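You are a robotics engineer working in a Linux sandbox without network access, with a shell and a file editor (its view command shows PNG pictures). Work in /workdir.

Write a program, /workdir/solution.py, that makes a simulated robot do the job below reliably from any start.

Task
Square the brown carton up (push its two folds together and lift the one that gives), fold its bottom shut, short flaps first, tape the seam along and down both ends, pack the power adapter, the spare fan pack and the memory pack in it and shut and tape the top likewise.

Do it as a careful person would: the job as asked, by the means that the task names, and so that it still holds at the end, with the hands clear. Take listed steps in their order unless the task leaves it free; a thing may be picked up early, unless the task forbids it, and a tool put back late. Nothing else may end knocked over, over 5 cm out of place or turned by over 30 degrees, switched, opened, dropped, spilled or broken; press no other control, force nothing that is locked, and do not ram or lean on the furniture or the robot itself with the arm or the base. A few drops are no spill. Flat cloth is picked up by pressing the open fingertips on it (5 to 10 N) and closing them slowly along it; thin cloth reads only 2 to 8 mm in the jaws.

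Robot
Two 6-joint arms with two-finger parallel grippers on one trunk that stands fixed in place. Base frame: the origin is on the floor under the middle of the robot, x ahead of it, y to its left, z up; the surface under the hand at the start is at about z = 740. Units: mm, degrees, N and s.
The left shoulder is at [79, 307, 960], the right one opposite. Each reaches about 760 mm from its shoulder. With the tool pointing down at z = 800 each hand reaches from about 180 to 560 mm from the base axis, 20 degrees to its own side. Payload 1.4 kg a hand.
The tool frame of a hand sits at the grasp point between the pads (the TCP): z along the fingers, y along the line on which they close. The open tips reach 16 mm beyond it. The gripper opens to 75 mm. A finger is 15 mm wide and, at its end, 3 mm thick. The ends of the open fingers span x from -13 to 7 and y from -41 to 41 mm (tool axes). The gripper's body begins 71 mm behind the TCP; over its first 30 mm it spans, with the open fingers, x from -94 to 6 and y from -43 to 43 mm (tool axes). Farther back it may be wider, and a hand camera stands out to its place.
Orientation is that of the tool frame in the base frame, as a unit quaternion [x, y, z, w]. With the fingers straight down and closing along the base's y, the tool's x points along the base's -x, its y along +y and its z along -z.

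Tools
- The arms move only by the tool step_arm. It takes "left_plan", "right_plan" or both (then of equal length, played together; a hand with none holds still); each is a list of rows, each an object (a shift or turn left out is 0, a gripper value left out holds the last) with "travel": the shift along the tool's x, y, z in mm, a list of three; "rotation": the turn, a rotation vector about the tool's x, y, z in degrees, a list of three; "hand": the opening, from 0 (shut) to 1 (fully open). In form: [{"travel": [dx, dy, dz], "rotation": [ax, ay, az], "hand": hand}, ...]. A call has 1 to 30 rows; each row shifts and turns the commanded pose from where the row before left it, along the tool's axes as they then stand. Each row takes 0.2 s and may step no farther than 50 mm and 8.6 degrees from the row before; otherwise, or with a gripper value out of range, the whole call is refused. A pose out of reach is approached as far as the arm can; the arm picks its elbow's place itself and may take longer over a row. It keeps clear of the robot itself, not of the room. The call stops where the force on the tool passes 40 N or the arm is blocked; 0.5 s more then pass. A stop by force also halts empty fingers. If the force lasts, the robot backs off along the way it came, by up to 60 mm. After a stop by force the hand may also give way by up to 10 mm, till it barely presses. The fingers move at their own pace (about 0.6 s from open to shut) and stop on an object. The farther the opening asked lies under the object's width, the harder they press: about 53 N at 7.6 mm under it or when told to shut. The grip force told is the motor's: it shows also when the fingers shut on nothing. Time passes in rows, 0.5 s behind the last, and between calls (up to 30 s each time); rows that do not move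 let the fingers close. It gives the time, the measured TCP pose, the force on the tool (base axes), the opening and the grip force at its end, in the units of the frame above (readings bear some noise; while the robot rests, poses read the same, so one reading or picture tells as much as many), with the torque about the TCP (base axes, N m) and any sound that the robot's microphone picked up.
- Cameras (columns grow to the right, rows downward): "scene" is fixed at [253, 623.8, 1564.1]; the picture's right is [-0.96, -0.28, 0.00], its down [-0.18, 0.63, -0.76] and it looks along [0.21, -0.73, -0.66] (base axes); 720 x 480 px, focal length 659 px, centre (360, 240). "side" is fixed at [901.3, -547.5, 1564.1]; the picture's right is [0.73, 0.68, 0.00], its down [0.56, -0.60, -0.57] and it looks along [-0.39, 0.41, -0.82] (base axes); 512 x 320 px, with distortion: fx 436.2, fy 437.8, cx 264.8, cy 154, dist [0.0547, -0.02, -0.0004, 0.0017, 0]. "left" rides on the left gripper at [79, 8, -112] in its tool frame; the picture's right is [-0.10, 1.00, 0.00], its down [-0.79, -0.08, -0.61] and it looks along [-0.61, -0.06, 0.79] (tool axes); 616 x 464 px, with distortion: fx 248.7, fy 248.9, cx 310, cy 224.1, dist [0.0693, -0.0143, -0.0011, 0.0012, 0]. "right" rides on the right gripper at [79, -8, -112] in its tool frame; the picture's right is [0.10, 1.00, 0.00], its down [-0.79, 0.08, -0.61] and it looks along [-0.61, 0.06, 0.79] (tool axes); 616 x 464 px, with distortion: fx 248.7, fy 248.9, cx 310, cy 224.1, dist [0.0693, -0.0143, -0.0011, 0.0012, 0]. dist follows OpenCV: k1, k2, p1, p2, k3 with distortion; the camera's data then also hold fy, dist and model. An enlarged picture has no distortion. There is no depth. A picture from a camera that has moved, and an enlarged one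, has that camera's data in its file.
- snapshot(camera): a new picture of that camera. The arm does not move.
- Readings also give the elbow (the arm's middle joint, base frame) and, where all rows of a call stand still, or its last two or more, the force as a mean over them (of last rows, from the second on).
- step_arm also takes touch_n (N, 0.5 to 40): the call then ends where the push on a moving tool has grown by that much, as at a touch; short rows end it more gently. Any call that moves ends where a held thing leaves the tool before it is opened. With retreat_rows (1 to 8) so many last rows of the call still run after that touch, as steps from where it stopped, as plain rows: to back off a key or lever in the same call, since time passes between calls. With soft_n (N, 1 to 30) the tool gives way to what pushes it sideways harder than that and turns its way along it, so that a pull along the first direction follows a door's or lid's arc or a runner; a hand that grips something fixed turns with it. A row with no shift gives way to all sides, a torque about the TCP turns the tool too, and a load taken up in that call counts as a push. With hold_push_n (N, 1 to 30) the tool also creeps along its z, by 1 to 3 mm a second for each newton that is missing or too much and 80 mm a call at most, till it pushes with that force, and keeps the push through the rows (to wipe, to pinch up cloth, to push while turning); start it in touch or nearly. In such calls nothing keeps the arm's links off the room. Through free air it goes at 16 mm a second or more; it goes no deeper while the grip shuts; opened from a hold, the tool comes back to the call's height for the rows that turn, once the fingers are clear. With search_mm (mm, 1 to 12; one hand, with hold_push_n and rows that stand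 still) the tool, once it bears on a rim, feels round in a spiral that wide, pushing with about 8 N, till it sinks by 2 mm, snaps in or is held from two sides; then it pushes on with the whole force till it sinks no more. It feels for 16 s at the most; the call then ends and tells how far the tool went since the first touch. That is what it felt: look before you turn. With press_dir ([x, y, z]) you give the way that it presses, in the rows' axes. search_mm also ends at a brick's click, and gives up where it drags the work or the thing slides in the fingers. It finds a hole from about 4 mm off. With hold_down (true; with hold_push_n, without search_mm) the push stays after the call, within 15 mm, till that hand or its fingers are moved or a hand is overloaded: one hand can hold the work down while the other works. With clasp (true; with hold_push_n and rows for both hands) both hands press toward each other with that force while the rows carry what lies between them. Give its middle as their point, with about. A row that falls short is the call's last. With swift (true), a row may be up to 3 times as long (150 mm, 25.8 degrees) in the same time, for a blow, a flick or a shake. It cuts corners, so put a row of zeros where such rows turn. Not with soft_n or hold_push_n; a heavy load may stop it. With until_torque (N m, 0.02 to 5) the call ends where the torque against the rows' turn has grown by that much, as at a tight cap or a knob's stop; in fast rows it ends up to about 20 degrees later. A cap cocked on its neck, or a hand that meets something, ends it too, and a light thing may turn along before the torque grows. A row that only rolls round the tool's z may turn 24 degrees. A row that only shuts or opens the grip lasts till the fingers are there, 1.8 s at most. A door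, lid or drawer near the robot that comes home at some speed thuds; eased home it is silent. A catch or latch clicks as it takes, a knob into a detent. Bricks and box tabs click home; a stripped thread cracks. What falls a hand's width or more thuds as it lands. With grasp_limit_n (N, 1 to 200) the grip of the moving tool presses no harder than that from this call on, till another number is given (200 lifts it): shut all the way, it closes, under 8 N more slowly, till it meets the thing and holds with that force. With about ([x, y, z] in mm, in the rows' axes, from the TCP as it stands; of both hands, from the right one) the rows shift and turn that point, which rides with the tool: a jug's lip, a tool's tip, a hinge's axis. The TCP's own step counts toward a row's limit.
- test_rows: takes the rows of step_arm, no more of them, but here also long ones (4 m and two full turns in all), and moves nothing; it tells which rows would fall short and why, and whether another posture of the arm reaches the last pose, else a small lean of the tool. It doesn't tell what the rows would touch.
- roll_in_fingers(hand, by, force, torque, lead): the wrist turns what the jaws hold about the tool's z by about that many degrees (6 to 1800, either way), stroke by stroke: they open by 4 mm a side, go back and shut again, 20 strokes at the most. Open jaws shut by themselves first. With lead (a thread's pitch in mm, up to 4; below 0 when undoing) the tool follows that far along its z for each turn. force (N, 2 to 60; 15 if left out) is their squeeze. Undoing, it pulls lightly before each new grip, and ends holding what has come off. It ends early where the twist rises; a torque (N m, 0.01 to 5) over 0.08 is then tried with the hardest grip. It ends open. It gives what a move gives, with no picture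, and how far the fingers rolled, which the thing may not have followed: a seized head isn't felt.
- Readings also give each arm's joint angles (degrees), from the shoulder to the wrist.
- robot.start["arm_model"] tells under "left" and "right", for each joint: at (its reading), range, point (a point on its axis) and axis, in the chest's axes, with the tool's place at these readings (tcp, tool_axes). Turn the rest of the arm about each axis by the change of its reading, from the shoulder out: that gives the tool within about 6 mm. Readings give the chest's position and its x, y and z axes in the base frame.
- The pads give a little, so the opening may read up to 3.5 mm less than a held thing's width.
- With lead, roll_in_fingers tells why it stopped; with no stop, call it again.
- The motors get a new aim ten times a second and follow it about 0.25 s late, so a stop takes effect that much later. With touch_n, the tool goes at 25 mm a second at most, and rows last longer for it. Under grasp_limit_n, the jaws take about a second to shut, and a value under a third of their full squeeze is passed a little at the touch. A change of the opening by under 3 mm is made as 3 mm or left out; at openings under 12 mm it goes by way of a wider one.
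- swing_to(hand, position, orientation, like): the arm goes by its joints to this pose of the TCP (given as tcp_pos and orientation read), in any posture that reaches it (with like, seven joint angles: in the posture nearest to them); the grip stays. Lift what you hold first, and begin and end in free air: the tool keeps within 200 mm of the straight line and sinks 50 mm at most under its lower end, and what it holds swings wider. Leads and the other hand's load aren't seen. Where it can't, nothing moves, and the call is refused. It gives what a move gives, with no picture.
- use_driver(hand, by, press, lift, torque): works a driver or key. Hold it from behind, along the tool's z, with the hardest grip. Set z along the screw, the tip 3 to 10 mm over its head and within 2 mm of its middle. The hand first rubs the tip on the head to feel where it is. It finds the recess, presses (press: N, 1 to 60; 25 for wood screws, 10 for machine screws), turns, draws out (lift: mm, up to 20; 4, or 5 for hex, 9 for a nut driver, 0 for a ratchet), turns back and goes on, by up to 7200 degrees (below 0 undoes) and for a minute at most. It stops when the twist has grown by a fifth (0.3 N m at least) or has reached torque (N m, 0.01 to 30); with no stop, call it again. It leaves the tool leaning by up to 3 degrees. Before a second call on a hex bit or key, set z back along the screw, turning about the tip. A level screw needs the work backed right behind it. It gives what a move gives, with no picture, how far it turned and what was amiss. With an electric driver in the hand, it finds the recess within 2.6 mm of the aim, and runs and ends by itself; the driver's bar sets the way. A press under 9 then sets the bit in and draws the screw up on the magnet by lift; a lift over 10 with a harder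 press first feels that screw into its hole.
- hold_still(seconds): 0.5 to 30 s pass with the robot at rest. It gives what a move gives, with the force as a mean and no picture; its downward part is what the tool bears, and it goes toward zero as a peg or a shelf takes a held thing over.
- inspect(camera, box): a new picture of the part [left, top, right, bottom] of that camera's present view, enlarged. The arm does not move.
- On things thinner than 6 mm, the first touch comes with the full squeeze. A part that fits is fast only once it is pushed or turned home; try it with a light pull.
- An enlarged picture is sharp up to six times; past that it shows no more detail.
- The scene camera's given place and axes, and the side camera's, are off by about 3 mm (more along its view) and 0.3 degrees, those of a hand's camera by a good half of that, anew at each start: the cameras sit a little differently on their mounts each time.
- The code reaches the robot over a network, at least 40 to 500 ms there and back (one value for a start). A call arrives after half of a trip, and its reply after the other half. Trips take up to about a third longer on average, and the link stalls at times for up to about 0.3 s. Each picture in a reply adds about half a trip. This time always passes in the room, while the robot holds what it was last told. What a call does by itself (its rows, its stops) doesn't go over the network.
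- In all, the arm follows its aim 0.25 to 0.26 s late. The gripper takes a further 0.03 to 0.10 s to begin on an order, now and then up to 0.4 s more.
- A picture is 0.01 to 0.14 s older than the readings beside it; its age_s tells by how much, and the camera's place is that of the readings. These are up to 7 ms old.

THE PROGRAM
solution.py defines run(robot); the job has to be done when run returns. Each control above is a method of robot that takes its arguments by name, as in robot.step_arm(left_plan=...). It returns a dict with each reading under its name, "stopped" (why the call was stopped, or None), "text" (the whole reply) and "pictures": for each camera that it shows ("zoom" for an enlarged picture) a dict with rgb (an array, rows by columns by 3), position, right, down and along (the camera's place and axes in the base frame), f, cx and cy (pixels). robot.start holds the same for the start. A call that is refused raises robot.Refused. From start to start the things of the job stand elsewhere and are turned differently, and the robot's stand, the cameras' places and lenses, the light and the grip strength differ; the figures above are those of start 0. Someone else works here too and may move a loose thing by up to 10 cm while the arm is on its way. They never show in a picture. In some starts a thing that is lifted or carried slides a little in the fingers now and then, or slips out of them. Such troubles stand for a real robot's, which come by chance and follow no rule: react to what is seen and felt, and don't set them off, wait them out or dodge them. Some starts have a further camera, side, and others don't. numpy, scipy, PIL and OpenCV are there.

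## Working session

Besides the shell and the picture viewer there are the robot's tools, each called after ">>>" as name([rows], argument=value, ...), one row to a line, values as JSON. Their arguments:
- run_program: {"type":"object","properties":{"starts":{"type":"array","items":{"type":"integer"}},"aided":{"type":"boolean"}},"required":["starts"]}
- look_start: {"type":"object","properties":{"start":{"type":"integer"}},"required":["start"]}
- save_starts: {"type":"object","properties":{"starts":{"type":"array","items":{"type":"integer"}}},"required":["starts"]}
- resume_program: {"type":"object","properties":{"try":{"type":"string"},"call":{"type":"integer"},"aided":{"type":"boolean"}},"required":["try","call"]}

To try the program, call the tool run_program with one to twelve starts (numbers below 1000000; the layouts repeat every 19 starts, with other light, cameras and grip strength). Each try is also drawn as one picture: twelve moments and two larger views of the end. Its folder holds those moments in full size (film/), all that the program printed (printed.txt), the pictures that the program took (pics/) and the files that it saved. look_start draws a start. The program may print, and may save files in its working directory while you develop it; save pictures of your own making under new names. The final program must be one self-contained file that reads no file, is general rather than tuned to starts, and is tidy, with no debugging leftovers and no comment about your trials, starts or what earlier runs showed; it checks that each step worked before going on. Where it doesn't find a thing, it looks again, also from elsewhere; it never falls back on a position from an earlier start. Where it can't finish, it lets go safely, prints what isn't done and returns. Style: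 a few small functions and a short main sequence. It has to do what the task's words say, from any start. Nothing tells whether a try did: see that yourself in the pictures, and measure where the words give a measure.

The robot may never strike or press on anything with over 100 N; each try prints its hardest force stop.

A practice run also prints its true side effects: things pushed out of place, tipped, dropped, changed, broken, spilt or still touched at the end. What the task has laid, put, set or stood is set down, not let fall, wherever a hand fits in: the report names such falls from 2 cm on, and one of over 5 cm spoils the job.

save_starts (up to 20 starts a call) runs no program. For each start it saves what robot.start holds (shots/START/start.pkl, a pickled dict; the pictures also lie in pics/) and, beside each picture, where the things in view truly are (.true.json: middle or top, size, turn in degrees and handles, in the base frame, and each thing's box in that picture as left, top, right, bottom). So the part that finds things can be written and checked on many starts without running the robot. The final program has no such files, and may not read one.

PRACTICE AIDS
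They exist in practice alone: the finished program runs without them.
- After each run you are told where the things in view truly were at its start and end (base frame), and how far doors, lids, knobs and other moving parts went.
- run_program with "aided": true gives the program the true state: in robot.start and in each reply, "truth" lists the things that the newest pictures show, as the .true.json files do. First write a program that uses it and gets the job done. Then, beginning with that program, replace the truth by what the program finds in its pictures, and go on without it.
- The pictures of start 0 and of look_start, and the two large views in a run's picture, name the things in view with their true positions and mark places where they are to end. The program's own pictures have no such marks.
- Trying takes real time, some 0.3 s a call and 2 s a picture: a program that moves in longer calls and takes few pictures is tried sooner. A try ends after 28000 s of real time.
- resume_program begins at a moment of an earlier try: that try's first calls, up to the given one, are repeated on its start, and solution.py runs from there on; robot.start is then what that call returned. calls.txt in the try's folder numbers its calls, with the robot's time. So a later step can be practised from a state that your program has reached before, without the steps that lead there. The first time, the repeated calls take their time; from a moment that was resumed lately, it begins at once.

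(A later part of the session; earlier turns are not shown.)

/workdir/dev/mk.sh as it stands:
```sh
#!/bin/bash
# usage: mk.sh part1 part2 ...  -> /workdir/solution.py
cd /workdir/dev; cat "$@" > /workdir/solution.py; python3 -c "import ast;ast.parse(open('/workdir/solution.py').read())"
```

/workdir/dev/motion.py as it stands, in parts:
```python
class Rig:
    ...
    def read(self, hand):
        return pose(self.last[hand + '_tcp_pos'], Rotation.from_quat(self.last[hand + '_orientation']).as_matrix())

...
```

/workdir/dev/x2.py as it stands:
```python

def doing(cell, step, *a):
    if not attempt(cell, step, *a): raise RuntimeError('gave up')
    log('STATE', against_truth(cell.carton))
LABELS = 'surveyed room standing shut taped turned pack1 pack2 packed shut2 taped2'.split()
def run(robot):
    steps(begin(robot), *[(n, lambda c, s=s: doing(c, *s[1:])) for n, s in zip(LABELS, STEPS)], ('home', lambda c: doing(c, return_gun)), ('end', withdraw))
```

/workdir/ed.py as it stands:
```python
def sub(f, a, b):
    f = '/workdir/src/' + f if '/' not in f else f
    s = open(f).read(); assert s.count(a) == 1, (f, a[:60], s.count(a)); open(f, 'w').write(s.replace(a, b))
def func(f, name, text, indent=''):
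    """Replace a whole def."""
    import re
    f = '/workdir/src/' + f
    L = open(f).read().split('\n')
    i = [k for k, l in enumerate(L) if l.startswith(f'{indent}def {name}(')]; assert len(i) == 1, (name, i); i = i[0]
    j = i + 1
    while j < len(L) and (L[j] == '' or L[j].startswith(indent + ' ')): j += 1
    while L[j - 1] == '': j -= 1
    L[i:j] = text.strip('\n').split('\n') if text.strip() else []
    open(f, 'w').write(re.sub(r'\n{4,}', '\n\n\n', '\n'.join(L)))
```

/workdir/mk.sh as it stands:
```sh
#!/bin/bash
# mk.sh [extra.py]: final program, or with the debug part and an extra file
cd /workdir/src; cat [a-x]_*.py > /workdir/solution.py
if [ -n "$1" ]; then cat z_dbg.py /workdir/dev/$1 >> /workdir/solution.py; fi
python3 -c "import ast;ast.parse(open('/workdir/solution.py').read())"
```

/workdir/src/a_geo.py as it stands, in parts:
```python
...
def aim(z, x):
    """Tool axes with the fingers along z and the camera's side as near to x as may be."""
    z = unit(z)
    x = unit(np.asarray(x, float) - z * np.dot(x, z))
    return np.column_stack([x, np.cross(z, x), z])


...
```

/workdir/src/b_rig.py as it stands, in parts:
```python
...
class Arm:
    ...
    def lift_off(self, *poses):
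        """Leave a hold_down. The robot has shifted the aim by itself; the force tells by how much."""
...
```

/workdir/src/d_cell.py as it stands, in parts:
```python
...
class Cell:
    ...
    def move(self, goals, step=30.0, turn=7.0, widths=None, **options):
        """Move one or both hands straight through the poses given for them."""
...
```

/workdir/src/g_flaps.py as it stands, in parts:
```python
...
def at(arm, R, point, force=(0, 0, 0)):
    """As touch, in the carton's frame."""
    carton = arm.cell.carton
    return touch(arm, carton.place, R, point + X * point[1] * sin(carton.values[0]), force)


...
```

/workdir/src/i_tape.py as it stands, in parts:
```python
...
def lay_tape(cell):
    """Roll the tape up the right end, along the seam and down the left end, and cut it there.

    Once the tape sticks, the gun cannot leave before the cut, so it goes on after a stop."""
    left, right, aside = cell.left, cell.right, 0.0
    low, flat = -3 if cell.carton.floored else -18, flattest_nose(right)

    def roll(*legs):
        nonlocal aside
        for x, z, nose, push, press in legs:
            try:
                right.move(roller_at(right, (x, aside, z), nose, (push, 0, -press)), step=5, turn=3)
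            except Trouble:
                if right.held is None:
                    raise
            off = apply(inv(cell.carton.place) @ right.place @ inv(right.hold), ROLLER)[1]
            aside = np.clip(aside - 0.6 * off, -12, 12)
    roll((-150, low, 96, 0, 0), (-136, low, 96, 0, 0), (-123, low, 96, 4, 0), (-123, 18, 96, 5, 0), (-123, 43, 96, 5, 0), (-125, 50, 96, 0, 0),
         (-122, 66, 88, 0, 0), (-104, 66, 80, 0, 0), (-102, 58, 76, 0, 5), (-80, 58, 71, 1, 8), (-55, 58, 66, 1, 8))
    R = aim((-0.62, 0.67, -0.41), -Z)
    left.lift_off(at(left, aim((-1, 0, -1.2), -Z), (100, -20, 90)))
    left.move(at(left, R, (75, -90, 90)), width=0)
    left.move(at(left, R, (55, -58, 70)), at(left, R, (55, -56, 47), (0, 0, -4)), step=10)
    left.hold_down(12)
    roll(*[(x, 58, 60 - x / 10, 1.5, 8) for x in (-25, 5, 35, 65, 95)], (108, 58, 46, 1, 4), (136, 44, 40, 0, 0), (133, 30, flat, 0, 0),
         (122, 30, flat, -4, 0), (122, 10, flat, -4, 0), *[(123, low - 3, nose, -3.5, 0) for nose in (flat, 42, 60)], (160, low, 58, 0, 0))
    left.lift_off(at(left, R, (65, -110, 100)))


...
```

```bash
cd /workdir && python3 - <<'EOF'
exec(open('ed.py').read())
sub('i_tape.py','''    R = aim((-0.62, 0.67, -0.41), -Z)''','''    R = aim((-0.62, 0.7, -0.35), -Z)''')
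sub('i_tape.py','''    left.move(at(left, R, (75, -90, 90)), width=0)
    left.move(at(left, R, (55, -58, 70)), at(left, R, (55, -56, 47), (0, 0, -4)), step=10)''','''    left.move(at(left, R, (80, -90, 90)), width=0)
    left.move(at(left, R, (68, -58, 70)), at(left, R, (68, -56, 47), (0, 0, -4)), step=10)''')
sub('i_tape.py','''(108, 58, 46, 1, 4), (136, 44, 40, 0, 0), (133, 30, flat, 0, 0),
         (122, 30, flat, -4, 0), (122, 10, flat, -4, 0), *[(123, low - 3, nose, -3.5, 0) for nose in (flat, 42, 60)], (160, low, 58, 0, 0))
    left.lift_off(at(left, R, (65, -110, 100)))''','''(108, 58, 46, 1, 4), (135, 44, 43, 0, 0), (133, 30, 38, 0, 0), (133, 30, flat, 0, 0),
         (122, 30, flat, -4, 0), (122, 10, flat, -4, 0), *[(123, low - 3, nose, -3.5, 0) for nose in (flat, 42, 60)], (160, low, 58, 0, 0))
    left.lift_off(at(left, R, (75, -110, 100)))''')
EOF
./mk.sh x2.py; sed -n 1,200p dev/t14.py | head -50; OMP_NUM_THREADS=1 python3 dev/t14.py 2>&1 | cut -c1-200 | tail -22
```

```text
"""t14.py [layouts]: whole job on the ideal robot; least joint margin, clearance and most easing per function"""
import sys; args=sys.argv[1:]; sys.argv=['x']
exec(open('/workdir/dev/t9.py').read().split('_parking=parking')[0])
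tape_shows=lambda a:True; check_hold=lambda a:True
Arm.lift_off=lambda s,*p:(setattr(s,'pressing',False),s.move(*p))
_rows,_eased=Arm.aims,Arm.eased; low={}
FN=('lay_tape','hold_long_flaps','tip_over','recentre','stand_up','fold_short','crease_left_flap','fold_long','fold_long_flaps','push_folds')
def where():
    st=[f.name for f in traceback.extract_stack()]; n=[x for x in st if x in FN]
    return n[-1][:9]+'2'*('stand_up' in n and 'turn_over' in st) if n else None,'go' in st
def note(k,i,v): a=low.setdefault(k,[99,99,99]); a[i]=min(a[i],int(v))
def rows(self,path):
    n,go=where()
    if n and not go and not (self.held is self.cell.carton):
        note(n+self.name[0].upper(),0,joint_margin(path).min())
        note(n+self.name[0].upper(),1,self.clearance(path,boxes=self.cell.obstacles(but=[self.cell.carton,self.cell.gun])[n=='push_fold':]).min())
    return _rows(self,path)
def eased(self,T,*a,**k):
    E=_eased(self,T,*a,**k); n,_=where()
    if n: note(n+self.name[0].upper(),2,-np.linalg.norm(nudge_between(T,E)[3:]))
    return E
Arm.aims,Arm.eased=rows,eased
import os
exec(os.environ.get('VAR',''))
LIM=int(os.environ.get('LIM',6))
def report(): r=' '.join(f'{k}{v}'.replace(' ','') for k,v in low.items() if v[0]<6 or v[1]<LIM or v[2]<-18); low.clear(); return r
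_park=park
def park(p):
    r=_park(p); p.cell.parks+=p.name[0]+('' if p.cell.carton.lies else "'") if r else '-'; return r
def one(s):
    c=ideal_cell(s); c.parks=''
    try:
        for name,f,*a in STEPS: f(c,*a)
        return_gun(c); return f'{s} OK {c.robot.rows} {c.parks} '+report()
    except Trouble as e: return f'{s} {e} {[(f.name,f.lineno) for f in traceback.extract_tb(e.__traceback__)[1:5]]} '+report()
if __name__=='__main__':
    import multiprocessing as mp
    with mp.Pool(2) as p:
        for r in p.imap(one,list(map(int,args)) if args else range(19)): print(r)
0 OK 3220 --- lay_tapeR[26,4,99]
1 OK 3045 - lay_tapeR[24,4,99]
2 OK 3097 -- push_foldL[32,0,0] stand_upL[12,3,99] lay_tapeR[23,0,99]
3 OK 3190 --- push_foldL[45,0,0] lay_tapeR[26,4,99]
4 OK 3136 -- push_foldL[46,0,0] lay_tapeR[24,4,99]
5 OK 3174 --- push_foldL[46,0,0] lay_tapeR[25,4,99]
6 OK 3300 --- lay_tapeR[24,4,99]
7 OK 3011 - stand_upL[13,4,99] lay_tapeR[24,4,99]
8 OK 3282 ---- lay_tapeR[24,4,99]
9 OK 3302 --- fold_shorR[11,64,-23] crease_leR[11,49,-24] fold_longR[13,51,-19] lay_tapeR[31,4,99] tip_overR[11,69,-20]
10 OK 3244 --- lay_tapeR[24,4,99]
11 OK 3174 -- lay_tapeR[24,4,99]
12 OK 3063 - lay_tapeR[24,4,99]
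13 OK 3099 -- lay_tapeR[25,4,99]
14 OK 3168 --- crease_leR[11,49,-20] lay_tapeR[27,4,99]
15 OK 3050 - push_foldL[47,0,0] lay_tapeR[24,4,99]
16 OK 3295 ---- fold_shorR[11,65,-22] crease_leR[11,49,-22] fold_longR[12,51,-19] lay_tapeR[31,4,99] tip_overR[11,76,-20]
17 OK 3107 - lay_tapeR[24,4,99]
18 OK 3056 - lay_tapeR[24,4,99]
```

>>> run_program(starts=[100,101,102,103,104,105,106,111])

```text
start 100: the program ran to its end; ended at 1518 s after 659 calls; force stops 0; side effects: none; picture: runs/092_start100/film.png
truly, at the start (base frame, mm): brown carton middle [468.0, -107.0, 750.0], turned -90.0 degrees; power adapter middle [589.0, 81.0, 763.0], turned -87.0 degrees; brown carton inside top [429.0, -107.0, 826.0], turned -90.0 degrees; spare fan pack middle [471.0, 53.0, 761.0], turned -75.0 degrees; memory pack middle [544.0, 207.0, 758.0], turned 148.0 degrees; brown carton back bottom flap middle [385.0, -257.0, 759.0], turned to 0.0 degrees (shut 90.0, open 0.0); brown carton front bottom flap middle [384.0, -107.0, 750.0], turned to 0.0 degrees (shut 90.0, open 0.0); brown carton left bottom flap middle [388.0, -72.0, 756.0], turned to 0.0 degrees (shut 90.0, open 0.0); brown carton right bottom flap middle [389.0, -292.0, 752.0], turned to -0.0 degrees (shut 90.0, open 0.0); brown carton back wall middle [469.0, -257.0, 759.0], turned to 178.0 degrees (shut 90.0, open 0.0); brown carton left wall middle [468.0, -72.0, 756.0], turned to 2.0 degrees (shut 90.0, open 0.0); brown carton right wall middle [469.0, -292.0, 752.0], turned to 2.0 degrees (shut 90.0, open 0.0); grey work board middle [499.0, -182.0, 744.0], turned -90.0 degrees; brown carton back top flap middle [553.0, -256.0, 759.0], turned to 0.0 degrees (shut 90.0, open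 0.0); brown carton front top flap middle [552.0, -107.0, 750.0], turned to 0.0 degrees (shut 90.0, open 0.0); brown carton left top flap middle [548.0, -71.0, 756.0], turned to 0.0 degrees (shut 90.0, open 0.0)
truly, at the end (base frame, mm): brown carton middle [484.0, -66.0, 795.0], turned -46.0 degrees; power adapter middle [429.0, -184.0, 770.0], turned -133.0 degrees; brown carton inside top [429.0, -119.0, 756.0], turned -46.0 degrees; spare fan pack middle [496.0, -140.0, 768.0], turned -137.0 degrees; brown carton back wall middle [375.0, -174.0, 795.0], turned to 90.7 degrees (shut 90.0, open 0.0); brown carton back top flap middle [403.0, -147.0, 841.0], turned to 90.2 degrees (shut 90.0, open 0.0); red tape gun middle [496.0, -493.0, 777.0], turned 5.0 degrees; brown carton right top flap middle [481.0, -173.0, 837.0], turned to 90.0 degrees (shut 90.0, open 0.0); brown carton right wall middle [508.0, -200.0, 795.0], turned to 89.3 degrees (shut 90.0, open 0.0); brown carton back bottom flap middle [403.0, -147.0, 750.0], turned to 90.0 degrees (shut 90.0, open 0.0); brown carton left top flap middle [379.0, -67.0, 837.0], turned to 90.9 degrees (shut 90.0, open 0.0); brown carton front top flap middle [457.0, -92.0, 841.0], turned to 90.3 degrees (shut 90.0, open 0.0); grey work board middle [500.0, -183.0, 744.0], turned -90.0 degrees; brown carton left wall middle [352.0, -40.0, 795.0], turned to 89.3 degrees (shut 90.0, open 0.0); brown carton left bottom flap middle [379.0, -67.0, 755.0], turned to 91.8 degrees (shut 90.0, open 0.0); brown carton front bottom flap middle [457.0, -92.0, 750.0], turned to 90.0 degrees (shut 90.0, open 0.0)
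truly, parts that move: brown carton back bottom flap turns from 90 (shut) to 0 (open) degrees: 0 at the start, -10.8 to 90.3 on the way, 90 at the end; brown carton front bottom flap turns from 90 (shut) to 0 (open) degrees: 0 at the start, -1.4 to 90.6 on the way, 90 at the end; brown carton left bottom flap turns from 90 (shut) to 0 (open) degrees: 0 at the start, 0 to 172 on the way, 91.8 at the end; brown carton right bottom flap turns from 90 (shut) to 0 (open) degrees: -0 at the start, -0 to 98.5 on the way, 89.7 at the end; brown carton back wall turns from 90 (shut) to 0 (open) degrees: 178 at the start, 45 to 178 on the way, 90.7 at the end; brown carton left wall turns from 90 (shut) to 0 (open) degrees: 2 at the start, 2 to 135 on the way, 89.3 at the end; brown carton right wall turns from 90 (shut) to 0 (open) degrees: 2 at the start, 2 to 135 on the way, 89.3 at the end; brown carton back top flap turns from 90 (shut) to 0 (open) degrees: 0 at the start, 0 to 90.4 on the way, 90.2 at the end
Trouble: the power adapter lies where it cannot be gripped.

start 101: the program ran to its end; ended at 1199 s after 561 calls; force stops 0; side effects: none; picture: runs/092_start101/film.png
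truly, at the start (base frame, mm): brown carton middle [380.0, -255.0, 750.0], turned -90.0 degrees; power adapter middle [502.0, -68.0, 763.0], turned -87.0 degrees; brown carton inside top [340.0, -255.0, 826.0], turned -90.0 degrees; spare fan pack middle [301.0, -81.0, 761.0], turned 83.0 degrees; memory pack middle [468.0, 81.0, 758.0], turned -47.0 degrees; brown carton back bottom flap middle [296.0, -405.0, 759.0], turned to 0.0 degrees (shut 90.0, open 0.0); brown carton front bottom flap middle [296.0, -255.0, 750.0], turned to 0.0 degrees (shut 90.0, open 0.0); brown carton left bottom flap middle [300.0, -220.0, 756.0], turned to 0.0 degrees (shut 90.0, open 0.0); brown carton back wall middle [380.0, -405.0, 759.0], turned to 178.0 degrees (shut 90.0, open 0.0); brown carton left wall middle [380.0, -220.0, 756.0], turned to 2.0 degrees (shut 90.0, open 0.0); grey work board middle [410.0, -330.0, 744.0], turned -90.0 degrees; brown carton back top flap middle [464.0, -405.0, 759.0], turned to 0.0 degrees (shut 90.0, open 0.0); brown carton front top flap middle [464.0, -255.0, 750.0], turned to 0.0 degrees (shut 90.0, open 0.0); brown carton left top flap middle [460.0, -220.0, 756.0], turned to 0.0 degrees (shut 90.0, open 0.0); red tape gun middle [406.0, -638.0, 777.0], turned 6.0 degrees
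truly, at the end (base frame, mm): brown carton middle [487.0, -109.0, 795.0], turned -47.0 degrees; power adapter middle [435.0, -225.0, 770.0], turned -136.0 degrees; spare fan pack middle [497.0, -177.0, 768.0], turned 43.0 degrees; memory pack middle [486.0, -184.0, 791.0], turned -136.0 degrees; brown carton back top flap middle [403.0, -188.0, 841.0], turned to 90.3 degrees (shut 90.0, open 0.0); grey work board middle [411.0, -331.0, 744.0], turned -90.0 degrees; brown carton back wall middle [375.0, -214.0, 795.0], turned to 90.4 degrees (shut 90.0, open 0.0); brown carton right top flap middle [481.0, -215.0, 837.0], turned to 90.0 degrees (shut 90.0, open 0.0); brown carton right wall middle [507.0, -243.0, 795.0], turned to 89.6 degrees (shut 90.0, open 0.0); brown carton back bottom flap middle [403.0, -188.0, 750.0], turned to 90.0 degrees (shut 90.0, open 0.0); brown carton left top flap middle [381.0, -107.0, 836.0], turned to 91.4 degrees (shut 90.0, open 0.0); brown carton front top flap middle [459.0, -134.0, 841.0], turned to 90.3 degrees (shut 90.0, open 0.0); red tape gun middle [408.0, -646.0, 777.0], turned 6.0 degrees; brown carton left wall middle [355.0, -79.0, 795.0], turned to 89.6 degrees (shut 90.0, open 0.0); brown carton left bottom flap middle [381.0, -107.0, 754.0], turned to 91.0 degrees (shut 90.0, open 0.0); brown carton front bottom flap middle [459.0, -134.0, 750.0], turned to 90.0 degrees (shut 90.0, open 0.0)
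truly, parts that move: brown carton back bottom flap turns from 90 (shut) to 0 (open) degrees: 0 at the start, -13.1 to 90.3 on the way, 90 at the end; brown carton front bottom flap turns from 90 (shut) to 0 (open) degrees: 0 at the start, -3.9 to 90.6 on the way, 90 at the end; brown carton left bottom flap turns from 90 (shut) to 0 (open) degrees: 0 at the start, 0 to 172 on the way, 91 at the end; brown carton back wall turns from 90 (shut) to 0 (open) degrees: 178 at the start, 45 to 178 on the way, 90.4 at the end; brown carton left wall turns from 90 (shut) to 0 (open) degrees: 2 at the start, 2 to 135 on the way, 89.6 at the end; brown carton back top flap turns from 90 (shut) to 0 (open) degrees: 0 at the start, 0 to 90.4 on the way, 90.3 at the end; brown carton front top flap turns from 90 (shut) to 0 (open) degrees: 0 at the start, -10 to 90.3 on the way, 90.3 at the end; brown carton left top flap turns from 90 (shut) to 0 (open) degrees: 0 at the start, 0 to 170.3 on the way, 91.4 at the end

start 102: the program ran to its end; ended at 3720 s after 1468 calls; force stops 0; side effects: none; picture: runs/092_start102/film.png
truly, at the start (base frame, mm): brown carton middle [391.0, -60.0, 750.0], turned -105.0 degrees; power adapter middle [506.0, 168.0, 763.0], turned -148.0 degrees; brown carton inside top [352.0, -50.0, 826.0], turned -105.0 degrees; spare fan pack middle [297.0, 154.0, 761.0], turned 53.0 degrees; memory pack middle [388.0, 223.0, 758.0], turned -179.0 degrees; brown carton back bottom flap middle [271.0, -184.0, 759.0], turned to 0.0 degrees (shut 90.0, open 0.0); brown carton back wall middle [352.0, -205.0, 759.0], turned to 178.0 degrees (shut 90.0, open 0.0); brown carton front bottom flap middle [310.0, -39.0, 750.0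], turned to 0.0 degrees (shut 90.0, open 0.0); brown carton left bottom flap middle [322.0, -6.0, 756.0], turned to 0.0 degrees (shut 90.0, open 0.0); grey work board middle [402.0, -121.0, 744.0], turned -90.0 degrees; brown carton left wall middle [400.0, -26.0, 756.0], turned to 2.0 degrees (shut 90.0, open 0.0); brown carton back top flap middle [433.0, -227.0, 759.0], turned to 0.0 degrees (shut 90.0, open 0.0); brown carton front top flap middle [472.0, -82.0, 750.0], turned to 0.0 degrees (shut 90.0, open 0.0); brown carton left top flap middle [477.0, -47.0, 756.0], turned to 0.0 degrees (shut 90.0, open 0.0); red tape gun middle [398.0, -429.0, 777.0], turned 6.0 degrees; carton leaflet middle [708.0, -40.0, 873.0], turned -89.0 degrees
truly, at the end (base frame, mm): brown carton middle [473.0, -54.0, 795.0], turned -47.0 degrees; power adapter middle [422.0, -181.0, 770.0], turned -136.0 degrees; brown carton inside top [417.0, -107.0, 756.0], turned -47.0 degrees; spare fan pack middle [485.0, -136.0, 768.0], turned 44.0 degrees; memory pack middle [475.0, -142.0, 791.0], turned -136.0 degrees; red tape gun middle [399.0, -424.0, 777.0], turned 31.0 degrees; brown carton back top flap middle [365.0, -158.0, 879.0], turned to 6.1 degrees (shut 90.0, open 0.0); brown carton back wall middle [362.0, -161.0, 795.0], turned to 90.5 degrees (shut 90.0, open 0.0); brown carton right top flap middle [494.0, -188.0, 875.0], turned to 1.5 degrees (shut 90.0, open 0.0); brown carton right wall middle [494.0, -189.0, 795.0], turned to 89.5 degrees (shut 90.0, open 0.0); brown carton back bottom flap middle [390.0, -135.0, 750.0], turned to 90.0 degrees (shut 90.0, open 0.0); brown carton right bottom flap middle [468.0, -161.0, 753.0], turned to 89.7 degrees (shut 90.0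, open 0.0); grey work board middle [403.0, -120.0, 744.0], turned -90.0 degrees; brown carton left top flap middle [332.0, -18.0, 873.0], turned to -18.7 degrees (shut 90.0, open 0.0); brown carton front top flap middle [474.0, -54.0, 879.0], turned to -1.5 degrees (shut 90.0, open 0.0); brown carton left wall middle [341.0, -27.0, 795.0], turned to 89.5 degrees (shut 90.0, open 0.0)
truly, parts that move: brown carton back bottom flap turns from 90 (shut) to 0 (open) degrees: 0 at the start, -14.3 to 90.3 on the way, 90 at the end; brown carton back wall turns from 90 (shut) to 0 (open) degrees: 178 at the start, 45 to 178 on the way, 90.5 at the end; brown carton front bottom flap turns from 90 (shut) to 0 (open) degrees: 0 at the start, -3.6 to 90.8 on the way, 90 at the end; brown carton left bottom flap turns from 90 (shut) to 0 (open) degrees: 0 at the start, 0 to 171.6 on the way, 94.3 at the end; brown carton left wall turns from 90 (shut) to 0 (open) degrees: 2 at the start, 2 to 135 on the way, 89.5 at the end; brown carton back top flap turns from 90 (shut) to 0 (open) degrees: 0 at the start, 0 to 18.7 on the way, 6.1 at the end; brown carton front top flap turns from 90 (shut) to 0 (open) degrees: 0 at the start, -9.7 to 2.6 on the way, -1.5 at the end; brown carton left top flap turns from 90 (shut) to 0 (open) degrees: 0 at the start, -37.6 to 2.4 on the way, -18.7 at the end
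Trouble: the flaps do not stay folded.
Trouble: the flaps do not stay folded.
Trouble: the flaps do not stay folded.
Trouble: the flaps do not stay folded.
Trouble: the flaps do not stay folded.
Trouble: the flaps do not stay folded.
Trouble: the flaps do not stay folded.

start 103: the program ran to its end; ended at 1142 s after 493 calls; force stops 0; side effects: none; picture: runs/092_start103/film.png
truly, at the start (base frame, mm): brown carton middle [380.0, -255.0, 750.0], turned -90.0 degrees; power adapter middle [502.0, -68.0, 763.0], turned -87.0 degrees; brown carton inside top [340.0, -255.0, 826.0], turned -90.0 degrees; spare fan pack middle [357.0, -94.0, 761.0], turned 87.0 degrees; memory pack middle [350.0, 10.0, 758.0], turned 171.0 degrees; brown carton front bottom flap middle [296.0, -255.0, 750.0], turned to 0.0 degrees (shut 90.0, open 0.0); brown carton left bottom flap middle [300.0, -220.0, 756.0], turned to 0.0 degrees (shut 90.0, open 0.0); brown carton back bottom flap middle [296.0, -405.0, 759.0], turned to 0.0 degrees (shut 90.0, open 0.0); brown carton left wall middle [380.0, -220.0, 756.0], turned to 2.0 degrees (shut 90.0, open 0.0); brown carton back wall middle [380.0, -405.0, 759.0], turned to 178.0 degrees (shut 90.0, open 0.0); brown carton right bottom flap middle [300.0, -440.0, 752.0], turned to -0.0 degrees (shut 90.0, open 0.0); grey work board middle [410.0, -330.0, 744.0], turned -90.0 degrees; brown carton right wall middle [380.0, -440.0, 752.0], turned to 2.0 degrees (shut 90.0, open 0.0); brown carton left top flap middle [460.0, -220.0, 756.0], turned to 0.0 degrees (shut 90.0, open 0.0); brown carton front top flap middle [464.0, -255.0, 750.0], turned to 0.0 degrees (shut 90.0, open 0.0); brown carton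 back top flap middle [464.0, -405.0, 759.0], turned to 0.0 degrees (shut 90.0, open 0.0)
truly, at the end (base frame, mm): brown carton middle [484.0, -109.0, 795.0], turned -48.0 degrees; power adapter middle [427.0, -222.0, 770.0], turned 41.0 degrees; brown carton inside top [427.0, -161.0, 756.0], turned -48.0 degrees; spare fan pack middle [492.0, -181.0, 768.0], turned 43.0 degrees; memory pack middle [481.0, -186.0, 791.0], turned -137.0 degrees; brown carton back wall middle [371.0, -214.0, 795.0], turned to 90.7 degrees (shut 90.0, open 0.0); brown carton back top flap middle [399.0, -188.0, 841.0], turned to 90.3 degrees (shut 90.0, open 0.0); grey work board middle [411.0, -330.0, 744.0], turned -90.0 degrees; brown carton right top flap middle [477.0, -216.0, 837.0], turned to 90.0 degrees (shut 90.0, open 0.0); brown carton right wall middle [503.0, -244.0, 795.0], turned to 89.3 degrees (shut 90.0, open 0.0); brown carton back bottom flap middle [399.0, -188.0, 750.0], turned to 90.0 degrees (shut 90.0, open 0.0); brown carton left top flap middle [378.0, -107.0, 836.0], turned to 91.5 degrees (shut 90.0, open 0.0); brown carton front top flap middle [455.0, -135.0, 841.0], turned to 90.3 degrees (shut 90.0, open 0.0); red tape gun middle [403.0, -650.0, 777.0], turned 5.0 degrees; brown carton right bottom flap middle [477.0, -216.0, 753.0], turned to 89.7 degrees (shut 90.0, open 0.0); brown carton left wall middle [352.0, -79.0, 795.0], turned to 89.3 degrees (shut 90.0, open 0.0)
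truly, parts that move: brown carton front bottom flap turns from 90 (shut) to 0 (open) degrees: 0 at the start, -4.1 to 90.5 on the way, 90 at the end; brown carton left bottom flap turns from 90 (shut) to 0 (open) degrees: 0 at the start, 0 to 172 on the way, 90.2 at the end; brown carton back bottom flap turns from 90 (shut) to 0 (open) degrees: 0 at the start, -13.2 to 90.3 on the way, 90 at the end; brown carton left wall turns from 90 (shut) to 0 (open) degrees: 2 at the start, 2 to 135 on the way, 89.3 at the end; brown carton back wall turns from 90 (shut) to 0 (open) degrees: 178 at the start, 45 to 178 on the way, 90.7 at the end; brown carton right bottom flap turns from 90 (shut) to 0 (open) degrees: -0 at the start, -0 to 100.8 on the way, 89.7 at the end; brown carton right wall turns from 90 (shut) to 0 (open) degrees: 2 at the start, 2 to 135 on the way, 89.3 at the end; brown carton left top flap turns from 90 (shut) to 0 (open) degrees: 0 at the start, 0 to 170 on the way, 91.5 at the end

start 104: the program ran to its end; ended at 1369 s after 644 calls; force stops 0; side effects: none; picture: runs/092_start104/film.png
truly, at the start (base frame, mm): brown carton middle [526.0, -183.0, 750.0], turned -90.0 degrees; power adapter middle [690.0, -16.0, 763.0], turned -9.0 degrees; brown carton inside top [486.0, -183.0, 826.0], turned -90.0 degrees; spare fan pack middle [429.0, -16.0, 761.0], turned -115.0 degrees; memory pack middle [677.0, 125.0, 758.0], turned -95.0 degrees; brown carton front bottom flap middle [442.0, -183.0, 750.0], turned to 0.0 degrees (shut 90.0, open 0.0); brown carton back bottom flap middle [443.0, -333.0, 759.0], turned to 0.0 degrees (shut 90.0, open 0.0); brown carton left bottom flap middle [446.0, -148.0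, 756.0], turned to 0.0 degrees (shut 90.0, open 0.0); brown carton left wall middle [526.0, -148.0, 756.0], turned to 2.0 degrees (shut 90.0, open 0.0); brown carton back wall middle [526.0, -333.0, 759.0], turned to 178.0 degrees (shut 90.0, open 0.0); grey work board middle [556.0, -258.0, 744.0], turned -90.0 degrees; brown carton left top flap middle [606.0, -148.0, 756.0], turned to 0.0 degrees (shut 90.0, open 0.0); brown carton front top flap middle [610.0, -183.0, 750.0], turned to 0.0 degrees (shut 90.0, open 0.0); brown carton back top flap middle [610.0, -333.0, 759.0], turned to 0.0 degrees (shut 90.0, open 0.0)
truly, at the end (base frame, mm): brown carton middle [543.0, -27.0, 795.0], turned -47.0 degrees; power adapter middle [484.0, -141.0, 770.0], turned 44.0 degrees; brown carton inside top [487.0, -79.0, 756.0], turned -47.0 degrees; spare fan pack middle [552.0, -101.0, 768.0], turned -140.0 degrees; memory pack middle [539.0, -104.0, 791.0], turned -137.0 degrees; brown carton back wall middle [431.0, -132.0, 795.0], turned to 90.3 degrees (shut 90.0, open 0.0); brown carton back top flap middle [459.0, -106.0, 841.0], turned to 90.2 degrees (shut 90.0, open 0.0); grey work board middle [557.0, -259.0, 744.0], turned -90.0 degrees; red tape gun middle [550.0, -567.0, 777.0], turned 6.0 degrees; brown carton right top flap middle [537.0, -134.0, 837.0], turned to 90.0 degrees (shut 90.0, open 0.0); brown carton right wall middle [563.0, -162.0, 795.0], turned to 89.7 degrees (shut 90.0, open 0.0); brown carton back bottom flap middle [459.0, -106.0, 750.0], turned to 90.0 degrees (shut 90.0, open 0.0); brown carton left top flap middle [437.0, -25.0, 836.0], turned to 92.2 degrees (shut 90.0, open 0.0); brown carton front top flap middle [515.0, -53.0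, 841.0], turned to 90.3 degrees (shut 90.0, open 0.0)
truly, parts that move: brown carton front bottom flap turns from 90 (shut) to 0 (open) degrees: 0 at the start, -3.1 to 90.4 on the way, 90 at the end; brown carton back bottom flap turns from 90 (shut) to 0 (open) degrees: 0 at the start, -12.7 to 90.3 on the way, 90 at the end; brown carton left bottom flap turns from 90 (shut) to 0 (open) degrees: 0 at the start, 0 to 167.8 on the way, 89.7 at the end; brown carton left wall turns from 90 (shut) to 0 (open) degrees: 2 at the start, 2 to 135 on the way, 89.7 at the end; brown carton back wall turns from 90 (shut) to 0 (open) degrees: 178 at the start, 45 to 178 on the way, 90.3 at the end; brown carton left top flap turns from 90 (shut) to 0 (open) degrees: 0 at the start, 0 to 170.8 on the way, 92.2 at the end; brown carton front top flap turns from 90 (shut) to 0 (open) degrees: 0 at the start, -8.5 to 90.3 on the way, 90.3 at the end; brown carton back top flap turns from 90 (shut) to 0 (open) degrees: 0 at the start, -0.5 to 90.5 on the way, 90.2 at the end
Trouble: the tape gun slipped out of the right hand.

start 105: the program ran to its end; ended at 4193 s after 1688 calls; force stops 0; side effects: pk gun is still touched; picture: runs/092_start105/film.png
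truly, at the start (base frame, mm): brown carton middle [430.0, -205.0, 750.0], turned -90.0 degrees; power adapter middle [500.0, -30.0, 763.0], turned -175.0 degrees; brown carton inside top [390.0, -205.0, 826.0], turned -90.0 degrees; spare fan pack middle [318.0, -42.0, 761.0], turned -43.0 degrees; memory pack middle [596.0, 96.0, 758.0], turned -84.0 degrees; brown carton front bottom flap middle [346.0, -205.0, 750.0], turned to 0.0 degrees (shut 90.0, open 0.0); brown carton left bottom flap middle [350.0, -170.0, 756.0], turned to 0.0 degrees (shut 90.0, open 0.0); brown carton back bottom flap middle [346.0, -355.0, 759.0], turned to 0.0 degrees (shut 90.0, open 0.0); brown carton left wall middle [430.0, -170.0, 756.0], turned to 2.0 degrees (shut 90.0, open 0.0); brown carton right bottom flap middle [350.0, -390.0, 752.0], turned to -0.0 degrees (shut 90.0, open 0.0); brown carton back wall middle [430.0, -355.0, 759.0], turned to 178.0 degrees (shut 90.0, open 0.0); grey work board middle [460.0, -280.0, 744.0], turned -90.0 degrees; brown carton right wall middle [430.0, -390.0, 752.0], turned to 2.0 degrees (shut 90.0, open 0.0); brown carton left top flap middle [510.0, -170.0, 756.0], turned to 0.0 degrees (shut 90.0, open 0.0); brown carton front top flap middle [514.0, -205.0, 750.0], turned to 0.0 degrees (shut 90.0, open 0.0); brown carton back top flap middle [514.0, -355.0, 759.0], turned to 0.0 degrees (shut 90.0, open 0.0)
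truly, at the end (base frame, mm): brown carton middle [429.0, 35.0, 796.0], turned -57.0 degrees; power adapter middle [344.0, -51.0, 770.0], turned -161.0 degrees; brown carton inside top [364.0, -6.0, 756.0], turned -57.0 degrees; spare fan pack middle [407.0, -4.0, 768.0], turned 41.0 degrees; memory pack middle [419.0, -3.0, 791.0], turned -142.0 degrees; red tape gun middle [238.0, -385.0, 947.0], turned 160.0 degrees; grey work board middle [459.0, -280.0, 744.0], turned -90.0 degrees; brown carton right top flap middle [409.0, -76.0, 865.0], turned to 43.4 degrees (shut 90.0, open 0.0); brown carton back top flap middle [294.0, -45.0, 879.0], turned to -3.2 degrees (shut 90.0, open 0.0); brown carton right wall middle [423.0, -98.0, 796.0], turned to 92.1 degrees (shut 90.0, open 0.0); brown carton left wall middle [302.0, 90.0, 796.0], turned to 92.1 degrees (shut 90.0, open 0.0); brown carton left top flap middle [320.0, 59.0, 849.0], turned to 72.2 degrees (shut 90.0, open 0.0); brown carton back wall middle [296.0, -43.0, 795.0], turned to 87.9 degrees (shut 90.0, open 0.0); brown carton right bottom flap middle [404.0, -65.0, 754.0], turned to 89.7 degrees (shut 90.0, open 0.0); brown carton front top flap middle [450.0, 48.0, 871.0], turned to -41.6 degrees (shut 90.0, open 0.0); brown carton left bottom flap middle [322.0, 57.0, 754.0], turned to 89.7 degrees (shut 90.0, open 0.0)
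truly, parts that move: brown carton front bottom flap turns from 90 (shut) to 0 (open) degrees: 0 at the start, -0.1 to 90.6 on the way, 89.6 at the end; brown carton left bottom flap turns from 90 (shut) to 0 (open) degrees: 0 at the start, 0 to 171.3 on the way, 89.7 at the end; brown carton back bottom flap turns from 90 (shut) to 0 (open) degrees: 0 at the start, -12.2 to 90.3 on the way, 89.6 at the end; brown carton left wall turns from 90 (shut) to 0 (open) degrees: 2 at the start, 2 to 135 on the way, 92.1 at the end; brown carton right bottom flap turns from 90 (shut) to 0 (open) degrees: -0 at the start, -0 to 96.9 on the way, 89.7 at the end; brown carton back wall turns from 90 (shut) to 0 (open) degrees: 178 at the start, 45 to 178 on the way, 87.9 at the end; brown carton right wall turns from 90 (shut) to 0 (open) degrees: 2 at the start, 2 to 135 on the way, 92.1 at the end; brown carton left top flap turns from 90 (shut) to 0 (open) degrees: 0 at the start, 0 to 170.4 on the way, 72.2 at the end
Trouble: a move was stopped: out of reach.
Trouble: the tape gun is not gripped.
Trouble: the tape does not hold.
Trouble: the tape does not hold.
Trouble: the tape does not hold.
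Trouble: the tape does not hold.
Trouble: a hand cannot reach its aim.

start 106: the program ran to its end; ended at 1362 s after 533 calls; force stops 0; side effects: none; picture: runs/092_start106/film.png
truly, at the start (base frame, mm): brown carton middle [426.0, -93.0, 750.0], turned -99.0 degrees; power adapter middle [552.0, 82.0, 763.0], turned -87.0 degrees; brown carton inside top [387.0, -87.0, 826.0], turned -99.0 degrees; spare fan pack middle [316.0, 104.0, 761.0], turned 111.0 degrees; memory pack middle [534.0, 178.0, 758.0], turned -30.0 degrees; brown carton front bottom flap middle [343.0, -80.0, 750.0], turned to 0.0 degrees (shut 90.0, open 0.0); brown carton left bottom flap middle [353.0, -46.0, 756.0], turned to 0.0 degrees (shut 90.0, open 0.0); brown carton back bottom flap middle [319.0, -228.0, 759.0], turned to 0.0 degrees (shut 90.0, open 0.0); brown carton left wall middle [432.0, -58.0, 756.0], turned to 2.0 degrees (shut 90.0, open 0.0); brown carton back wall middle [402.0, -241.0, 759.0], turned to 178.0 degrees (shut 90.0, open 0.0); brown carton right bottom flap middle [317.0, -263.0, 752.0], turned to -0.0 degrees (shut 90.0, open 0.0); grey work board middle [460.0, -180.0, 744.0], turned -90.0 degrees; brown carton right wall middle [396.0, -276.0, 752.0], turned to 2.0 degrees (shut 90.0, open 0.0); brown carton front top flap middle [509.0, -106.0, 750.0], turned to 0.0 degrees (shut 90.0, open 0.0); brown carton left top flap middle [510.0, -71.0, 756.0], turned to 0.0 degrees (shut 90.0, open 0.0); brown carton back top flap middle [485.0, -254.0, 759.0], turned to 0.0 degrees (shut 90.0, open 0.0)
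truly, at the end (base frame, mm): brown carton middle [489.0, -69.0, 795.0], turned -48.0 degrees; power adapter middle [436.0, -182.0, 770.0], turned -136.0 degrees; brown carton inside top [432.0, -121.0, 756.0], turned -48.0 degrees; spare fan pack middle [501.0, -140.0, 768.0], turned 41.0 degrees; memory pack middle [488.0, -145.0, 791.0], turned -140.0 degrees; red tape gun middle [458.0, -493.0, 777.0], turned 5.0 degrees; brown carton back wall middle [376.0, -174.0, 795.0], turned to 90.8 degrees (shut 90.0, open 0.0); brown carton back top flap middle [404.0, -148.0, 841.0], turned to 90.2 degrees (shut 90.0, open 0.0); brown carton right top flap middle [482.0, -176.0, 837.0], turned to 90.0 degrees (shut 90.0, open 0.0); brown carton right wall middle [508.0, -204.0, 795.0], turned to 89.2 degrees (shut 90.0, open 0.0); brown carton back bottom flap middle [404.0, -148.0, 750.0], turned to 90.0 degrees (shut 90.0, open 0.0); grey work board middle [461.0, -181.0, 744.0], turned -90.0 degrees; brown carton left top flap middle [383.0, -67.0, 836.0], turned to 92.0 degrees (shut 90.0, open 0.0); brown carton front top flap middle [460.0, -95.0, 841.0], turned to 90.3 degrees (shut 90.0, open 0.0); brown carton left wall middle [357.0, -39.0, 795.0], turned to 89.2 degrees (shut 90.0, open 0.0); brown carton left bottom flap middle [383.0, -67.0, 753.0], turned to 89.7 degrees (shut 90.0, open 0.0)
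truly, parts that move: brown carton front bottom flap turns from 90 (shut) to 0 (open) degrees: 0 at the start, -13.7 to 90.4 on the way, 90 at the end; brown carton left bottom flap turns from 90 (shut) to 0 (open) degrees: 0 at the start, 0 to 172 on the way, 89.7 at the end; brown carton back bottom flap turns from 90 (shut) to 0 (open) degrees: 0 at the start, -19.2 to 90.3 on the way, 90 at the end; brown carton left wall turns from 90 (shut) to 0 (open) degrees: 2 at the start, 2 to 135 on the way, 89.2 at the end; brown carton back wall turns from 90 (shut) to 0 (open) degrees: 178 at the start, 45 to 178 on the way, 90.8 at the end; brown carton right bottom flap turns from 90 (shut) to 0 (open) degrees: -0 at the start, -0 to 102.2 on the way, 89.7 at the end; brown carton right wall turns from 90 (shut) to 0 (open) degrees: 2 at the start, 2 to 135 on the way, 89.2 at the end; brown carton front top flap turns from 90 (shut) to 0 (open) degrees: 0 at the start, -10.7 to 90.3 on the way, 90.3 at the end

start 111: the program ran to its end; ended at 1271 s after 471 calls; force stops 0; side effects: none; picture: runs/092_start111/film.png
truly, at the start (base frame, mm): brown carton middle [529.0, -128.0, 750.0], turned -95.0 degrees; power adapter middle [643.0, 33.0, 763.0], turned -86.0 degrees; brown carton inside top [490.0, -125.0, 826.0], turned -95.0 degrees; spare fan pack middle [667.0, 137.0, 761.0], turned 150.0 degrees; memory pack middle [549.0, 171.0, 758.0], turned -50.0 degrees; brown carton back bottom flap middle [432.0, -270.0, 759.0], turned to 0.0 degrees (shut 90.0, open 0.0); brown carton front bottom flap middle [445.0, -121.0, 750.0], turned to 0.0 degrees (shut 90.0, open 0.0); brown carton right bottom flap middle [432.0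, -305.0, 752.0], turned to -0.0 degrees (shut 90.0, open 0.0); brown carton left bottom flap middle [453.0, -86.0, 756.0], turned to 0.0 degrees (shut 90.0, open 0.0); brown carton back wall middle [515.0, -278.0, 759.0], turned to 178.0 degrees (shut 90.0, open 0.0); brown carton right wall middle [512.0, -313.0, 752.0], turned to 2.0 degrees (shut 90.0, open 0.0); brown carton left wall middle [532.0, -93.0, 756.0], turned to 2.0 degrees (shut 90.0, open 0.0); grey work board middle [554.0, -230.0, 744.0], turned -89.0 degrees; brown carton back top flap middle [599.0, -285.0, 759.0], turned to 0.0 degrees (shut 90.0, open 0.0); brown carton front top flap middle [612.0, -136.0, 750.0], turned to 0.0 degrees (shut 90.0, open 0.0); brown carton right top flap middle [592.0, -320.0, 752.0], turned to -0.0 degrees (shut 90.0, open 0.0)
truly, at the end (base frame, mm): brown carton middle [463.0, -132.0, 869.0], turned -49.0 degrees; power adapter middle [435.0, 180.0, 763.0], turned -52.0 degrees; brown carton inside top [521.0, -81.0, 909.0], turned -49.0 degrees; spare fan pack middle [652.0, 128.0, 761.0], turned 102.0 degrees; memory pack middle [550.0, 170.0, 758.0], turned -50.0 degrees; brown carton front bottom flap middle [465.0, -130.0, 953.0], turned to 3.6 degrees (shut 90.0, open 0.0); red tape gun middle [555.0, -540.0, 777.0], turned 7.0 degrees; brown carton front top flap middle [467.0, -128.0, 786.0], turned to 7.7 degrees (shut 90.0, open 0.0); brown carton right bottom flap middle [573.0, -139.0, 925.0], turned to 68.6 degrees (shut 90.0, open 0.0); grey work board middle [555.0, -231.0, 744.0], turned -89.0 degrees; brown carton right wall middle [596.0, -166.0, 869.0], turned to 88.8 degrees (shut 90.0, open 0.0); brown carton left bottom flap middle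 [471.0, -26.0, 924.0], turned to 70.0 degrees (shut 90.0, open 0.0); brown carton right top flap middle [595.0, -166.0, 789.0], turned to 1.3 degrees (shut 90.0, open 0.0); brown carton left wall middle [448.0, 2.0, 869.0], turned to 88.8 degrees (shut 90.0, open 0.0)
truly, parts that move: brown carton back bottom flap turns from 90 (shut) to 0 (open) degrees: 0 at the start, -11.6 to 6.7 on the way, 4.3 at the end; brown carton front bottom flap turns from 90 (shut) to 0 (open) degrees: 0 at the start, -0.3 to 17.1 on the way, 3.6 at the end; brown carton right bottom flap turns from 90 (shut) to 0 (open) degrees: -0 at the start, -0 to 109.2 on the way, 68.6 at the end; brown carton left bottom flap turns from 90 (shut) to 0 (open) degrees: 0 at the start, 0 to 119.8 on the way, 70 at the end; brown carton back wall turns from 90 (shut) to 0 (open) degrees: 178 at the start, 45 to 178 on the way, 91.2 at the end; brown carton right wall turns from 90 (shut) to 0 (open) degrees: 2 at the start, 2 to 135 on the way, 88.8 at the end; brown carton left wall turns from 90 (shut) to 0 (open) degrees: 2 at the start, 2 to 135 on the way, 88.8 at the end; brown carton back top flap turns from 90 (shut) to 0 (open) degrees: 0 at the start, 0 to 18.7 on the way, 5.9 at the end
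Trouble: a move was stopped: stopped in row 30 (left hand): the arm was blocked (hand on something outside); the commanded pose is now the measured one.
Trouble: a move was stopped: stopped in row 30 (left hand): the arm was blocked (hand on something outside); the commanded pose is now the measured one.
Trouble: a move was stopped: stopped in row 30 (left hand): the arm was blocked (hand on something outside); the commanded pose is now the measured one.
Trouble: a move was stopped: stopped in row 30 (left hand): the arm was blocked (hand on something outside); the commanded pose is now the measured one.
Trouble: a move was stopped: stopped in row 30 (left hand): the arm was blocked (hand on something outside); the commanded pose is now the measured one.
Trouble: a move was stopped: stopped in row 30 (left hand): the arm was blocked (hand on something outside); the commanded pose is now the measured one.
Trouble: a move was stopped: stopped in row 30 (left hand): the arm was blocked (hand on something outside); the commanded pose is now the measured one.
```

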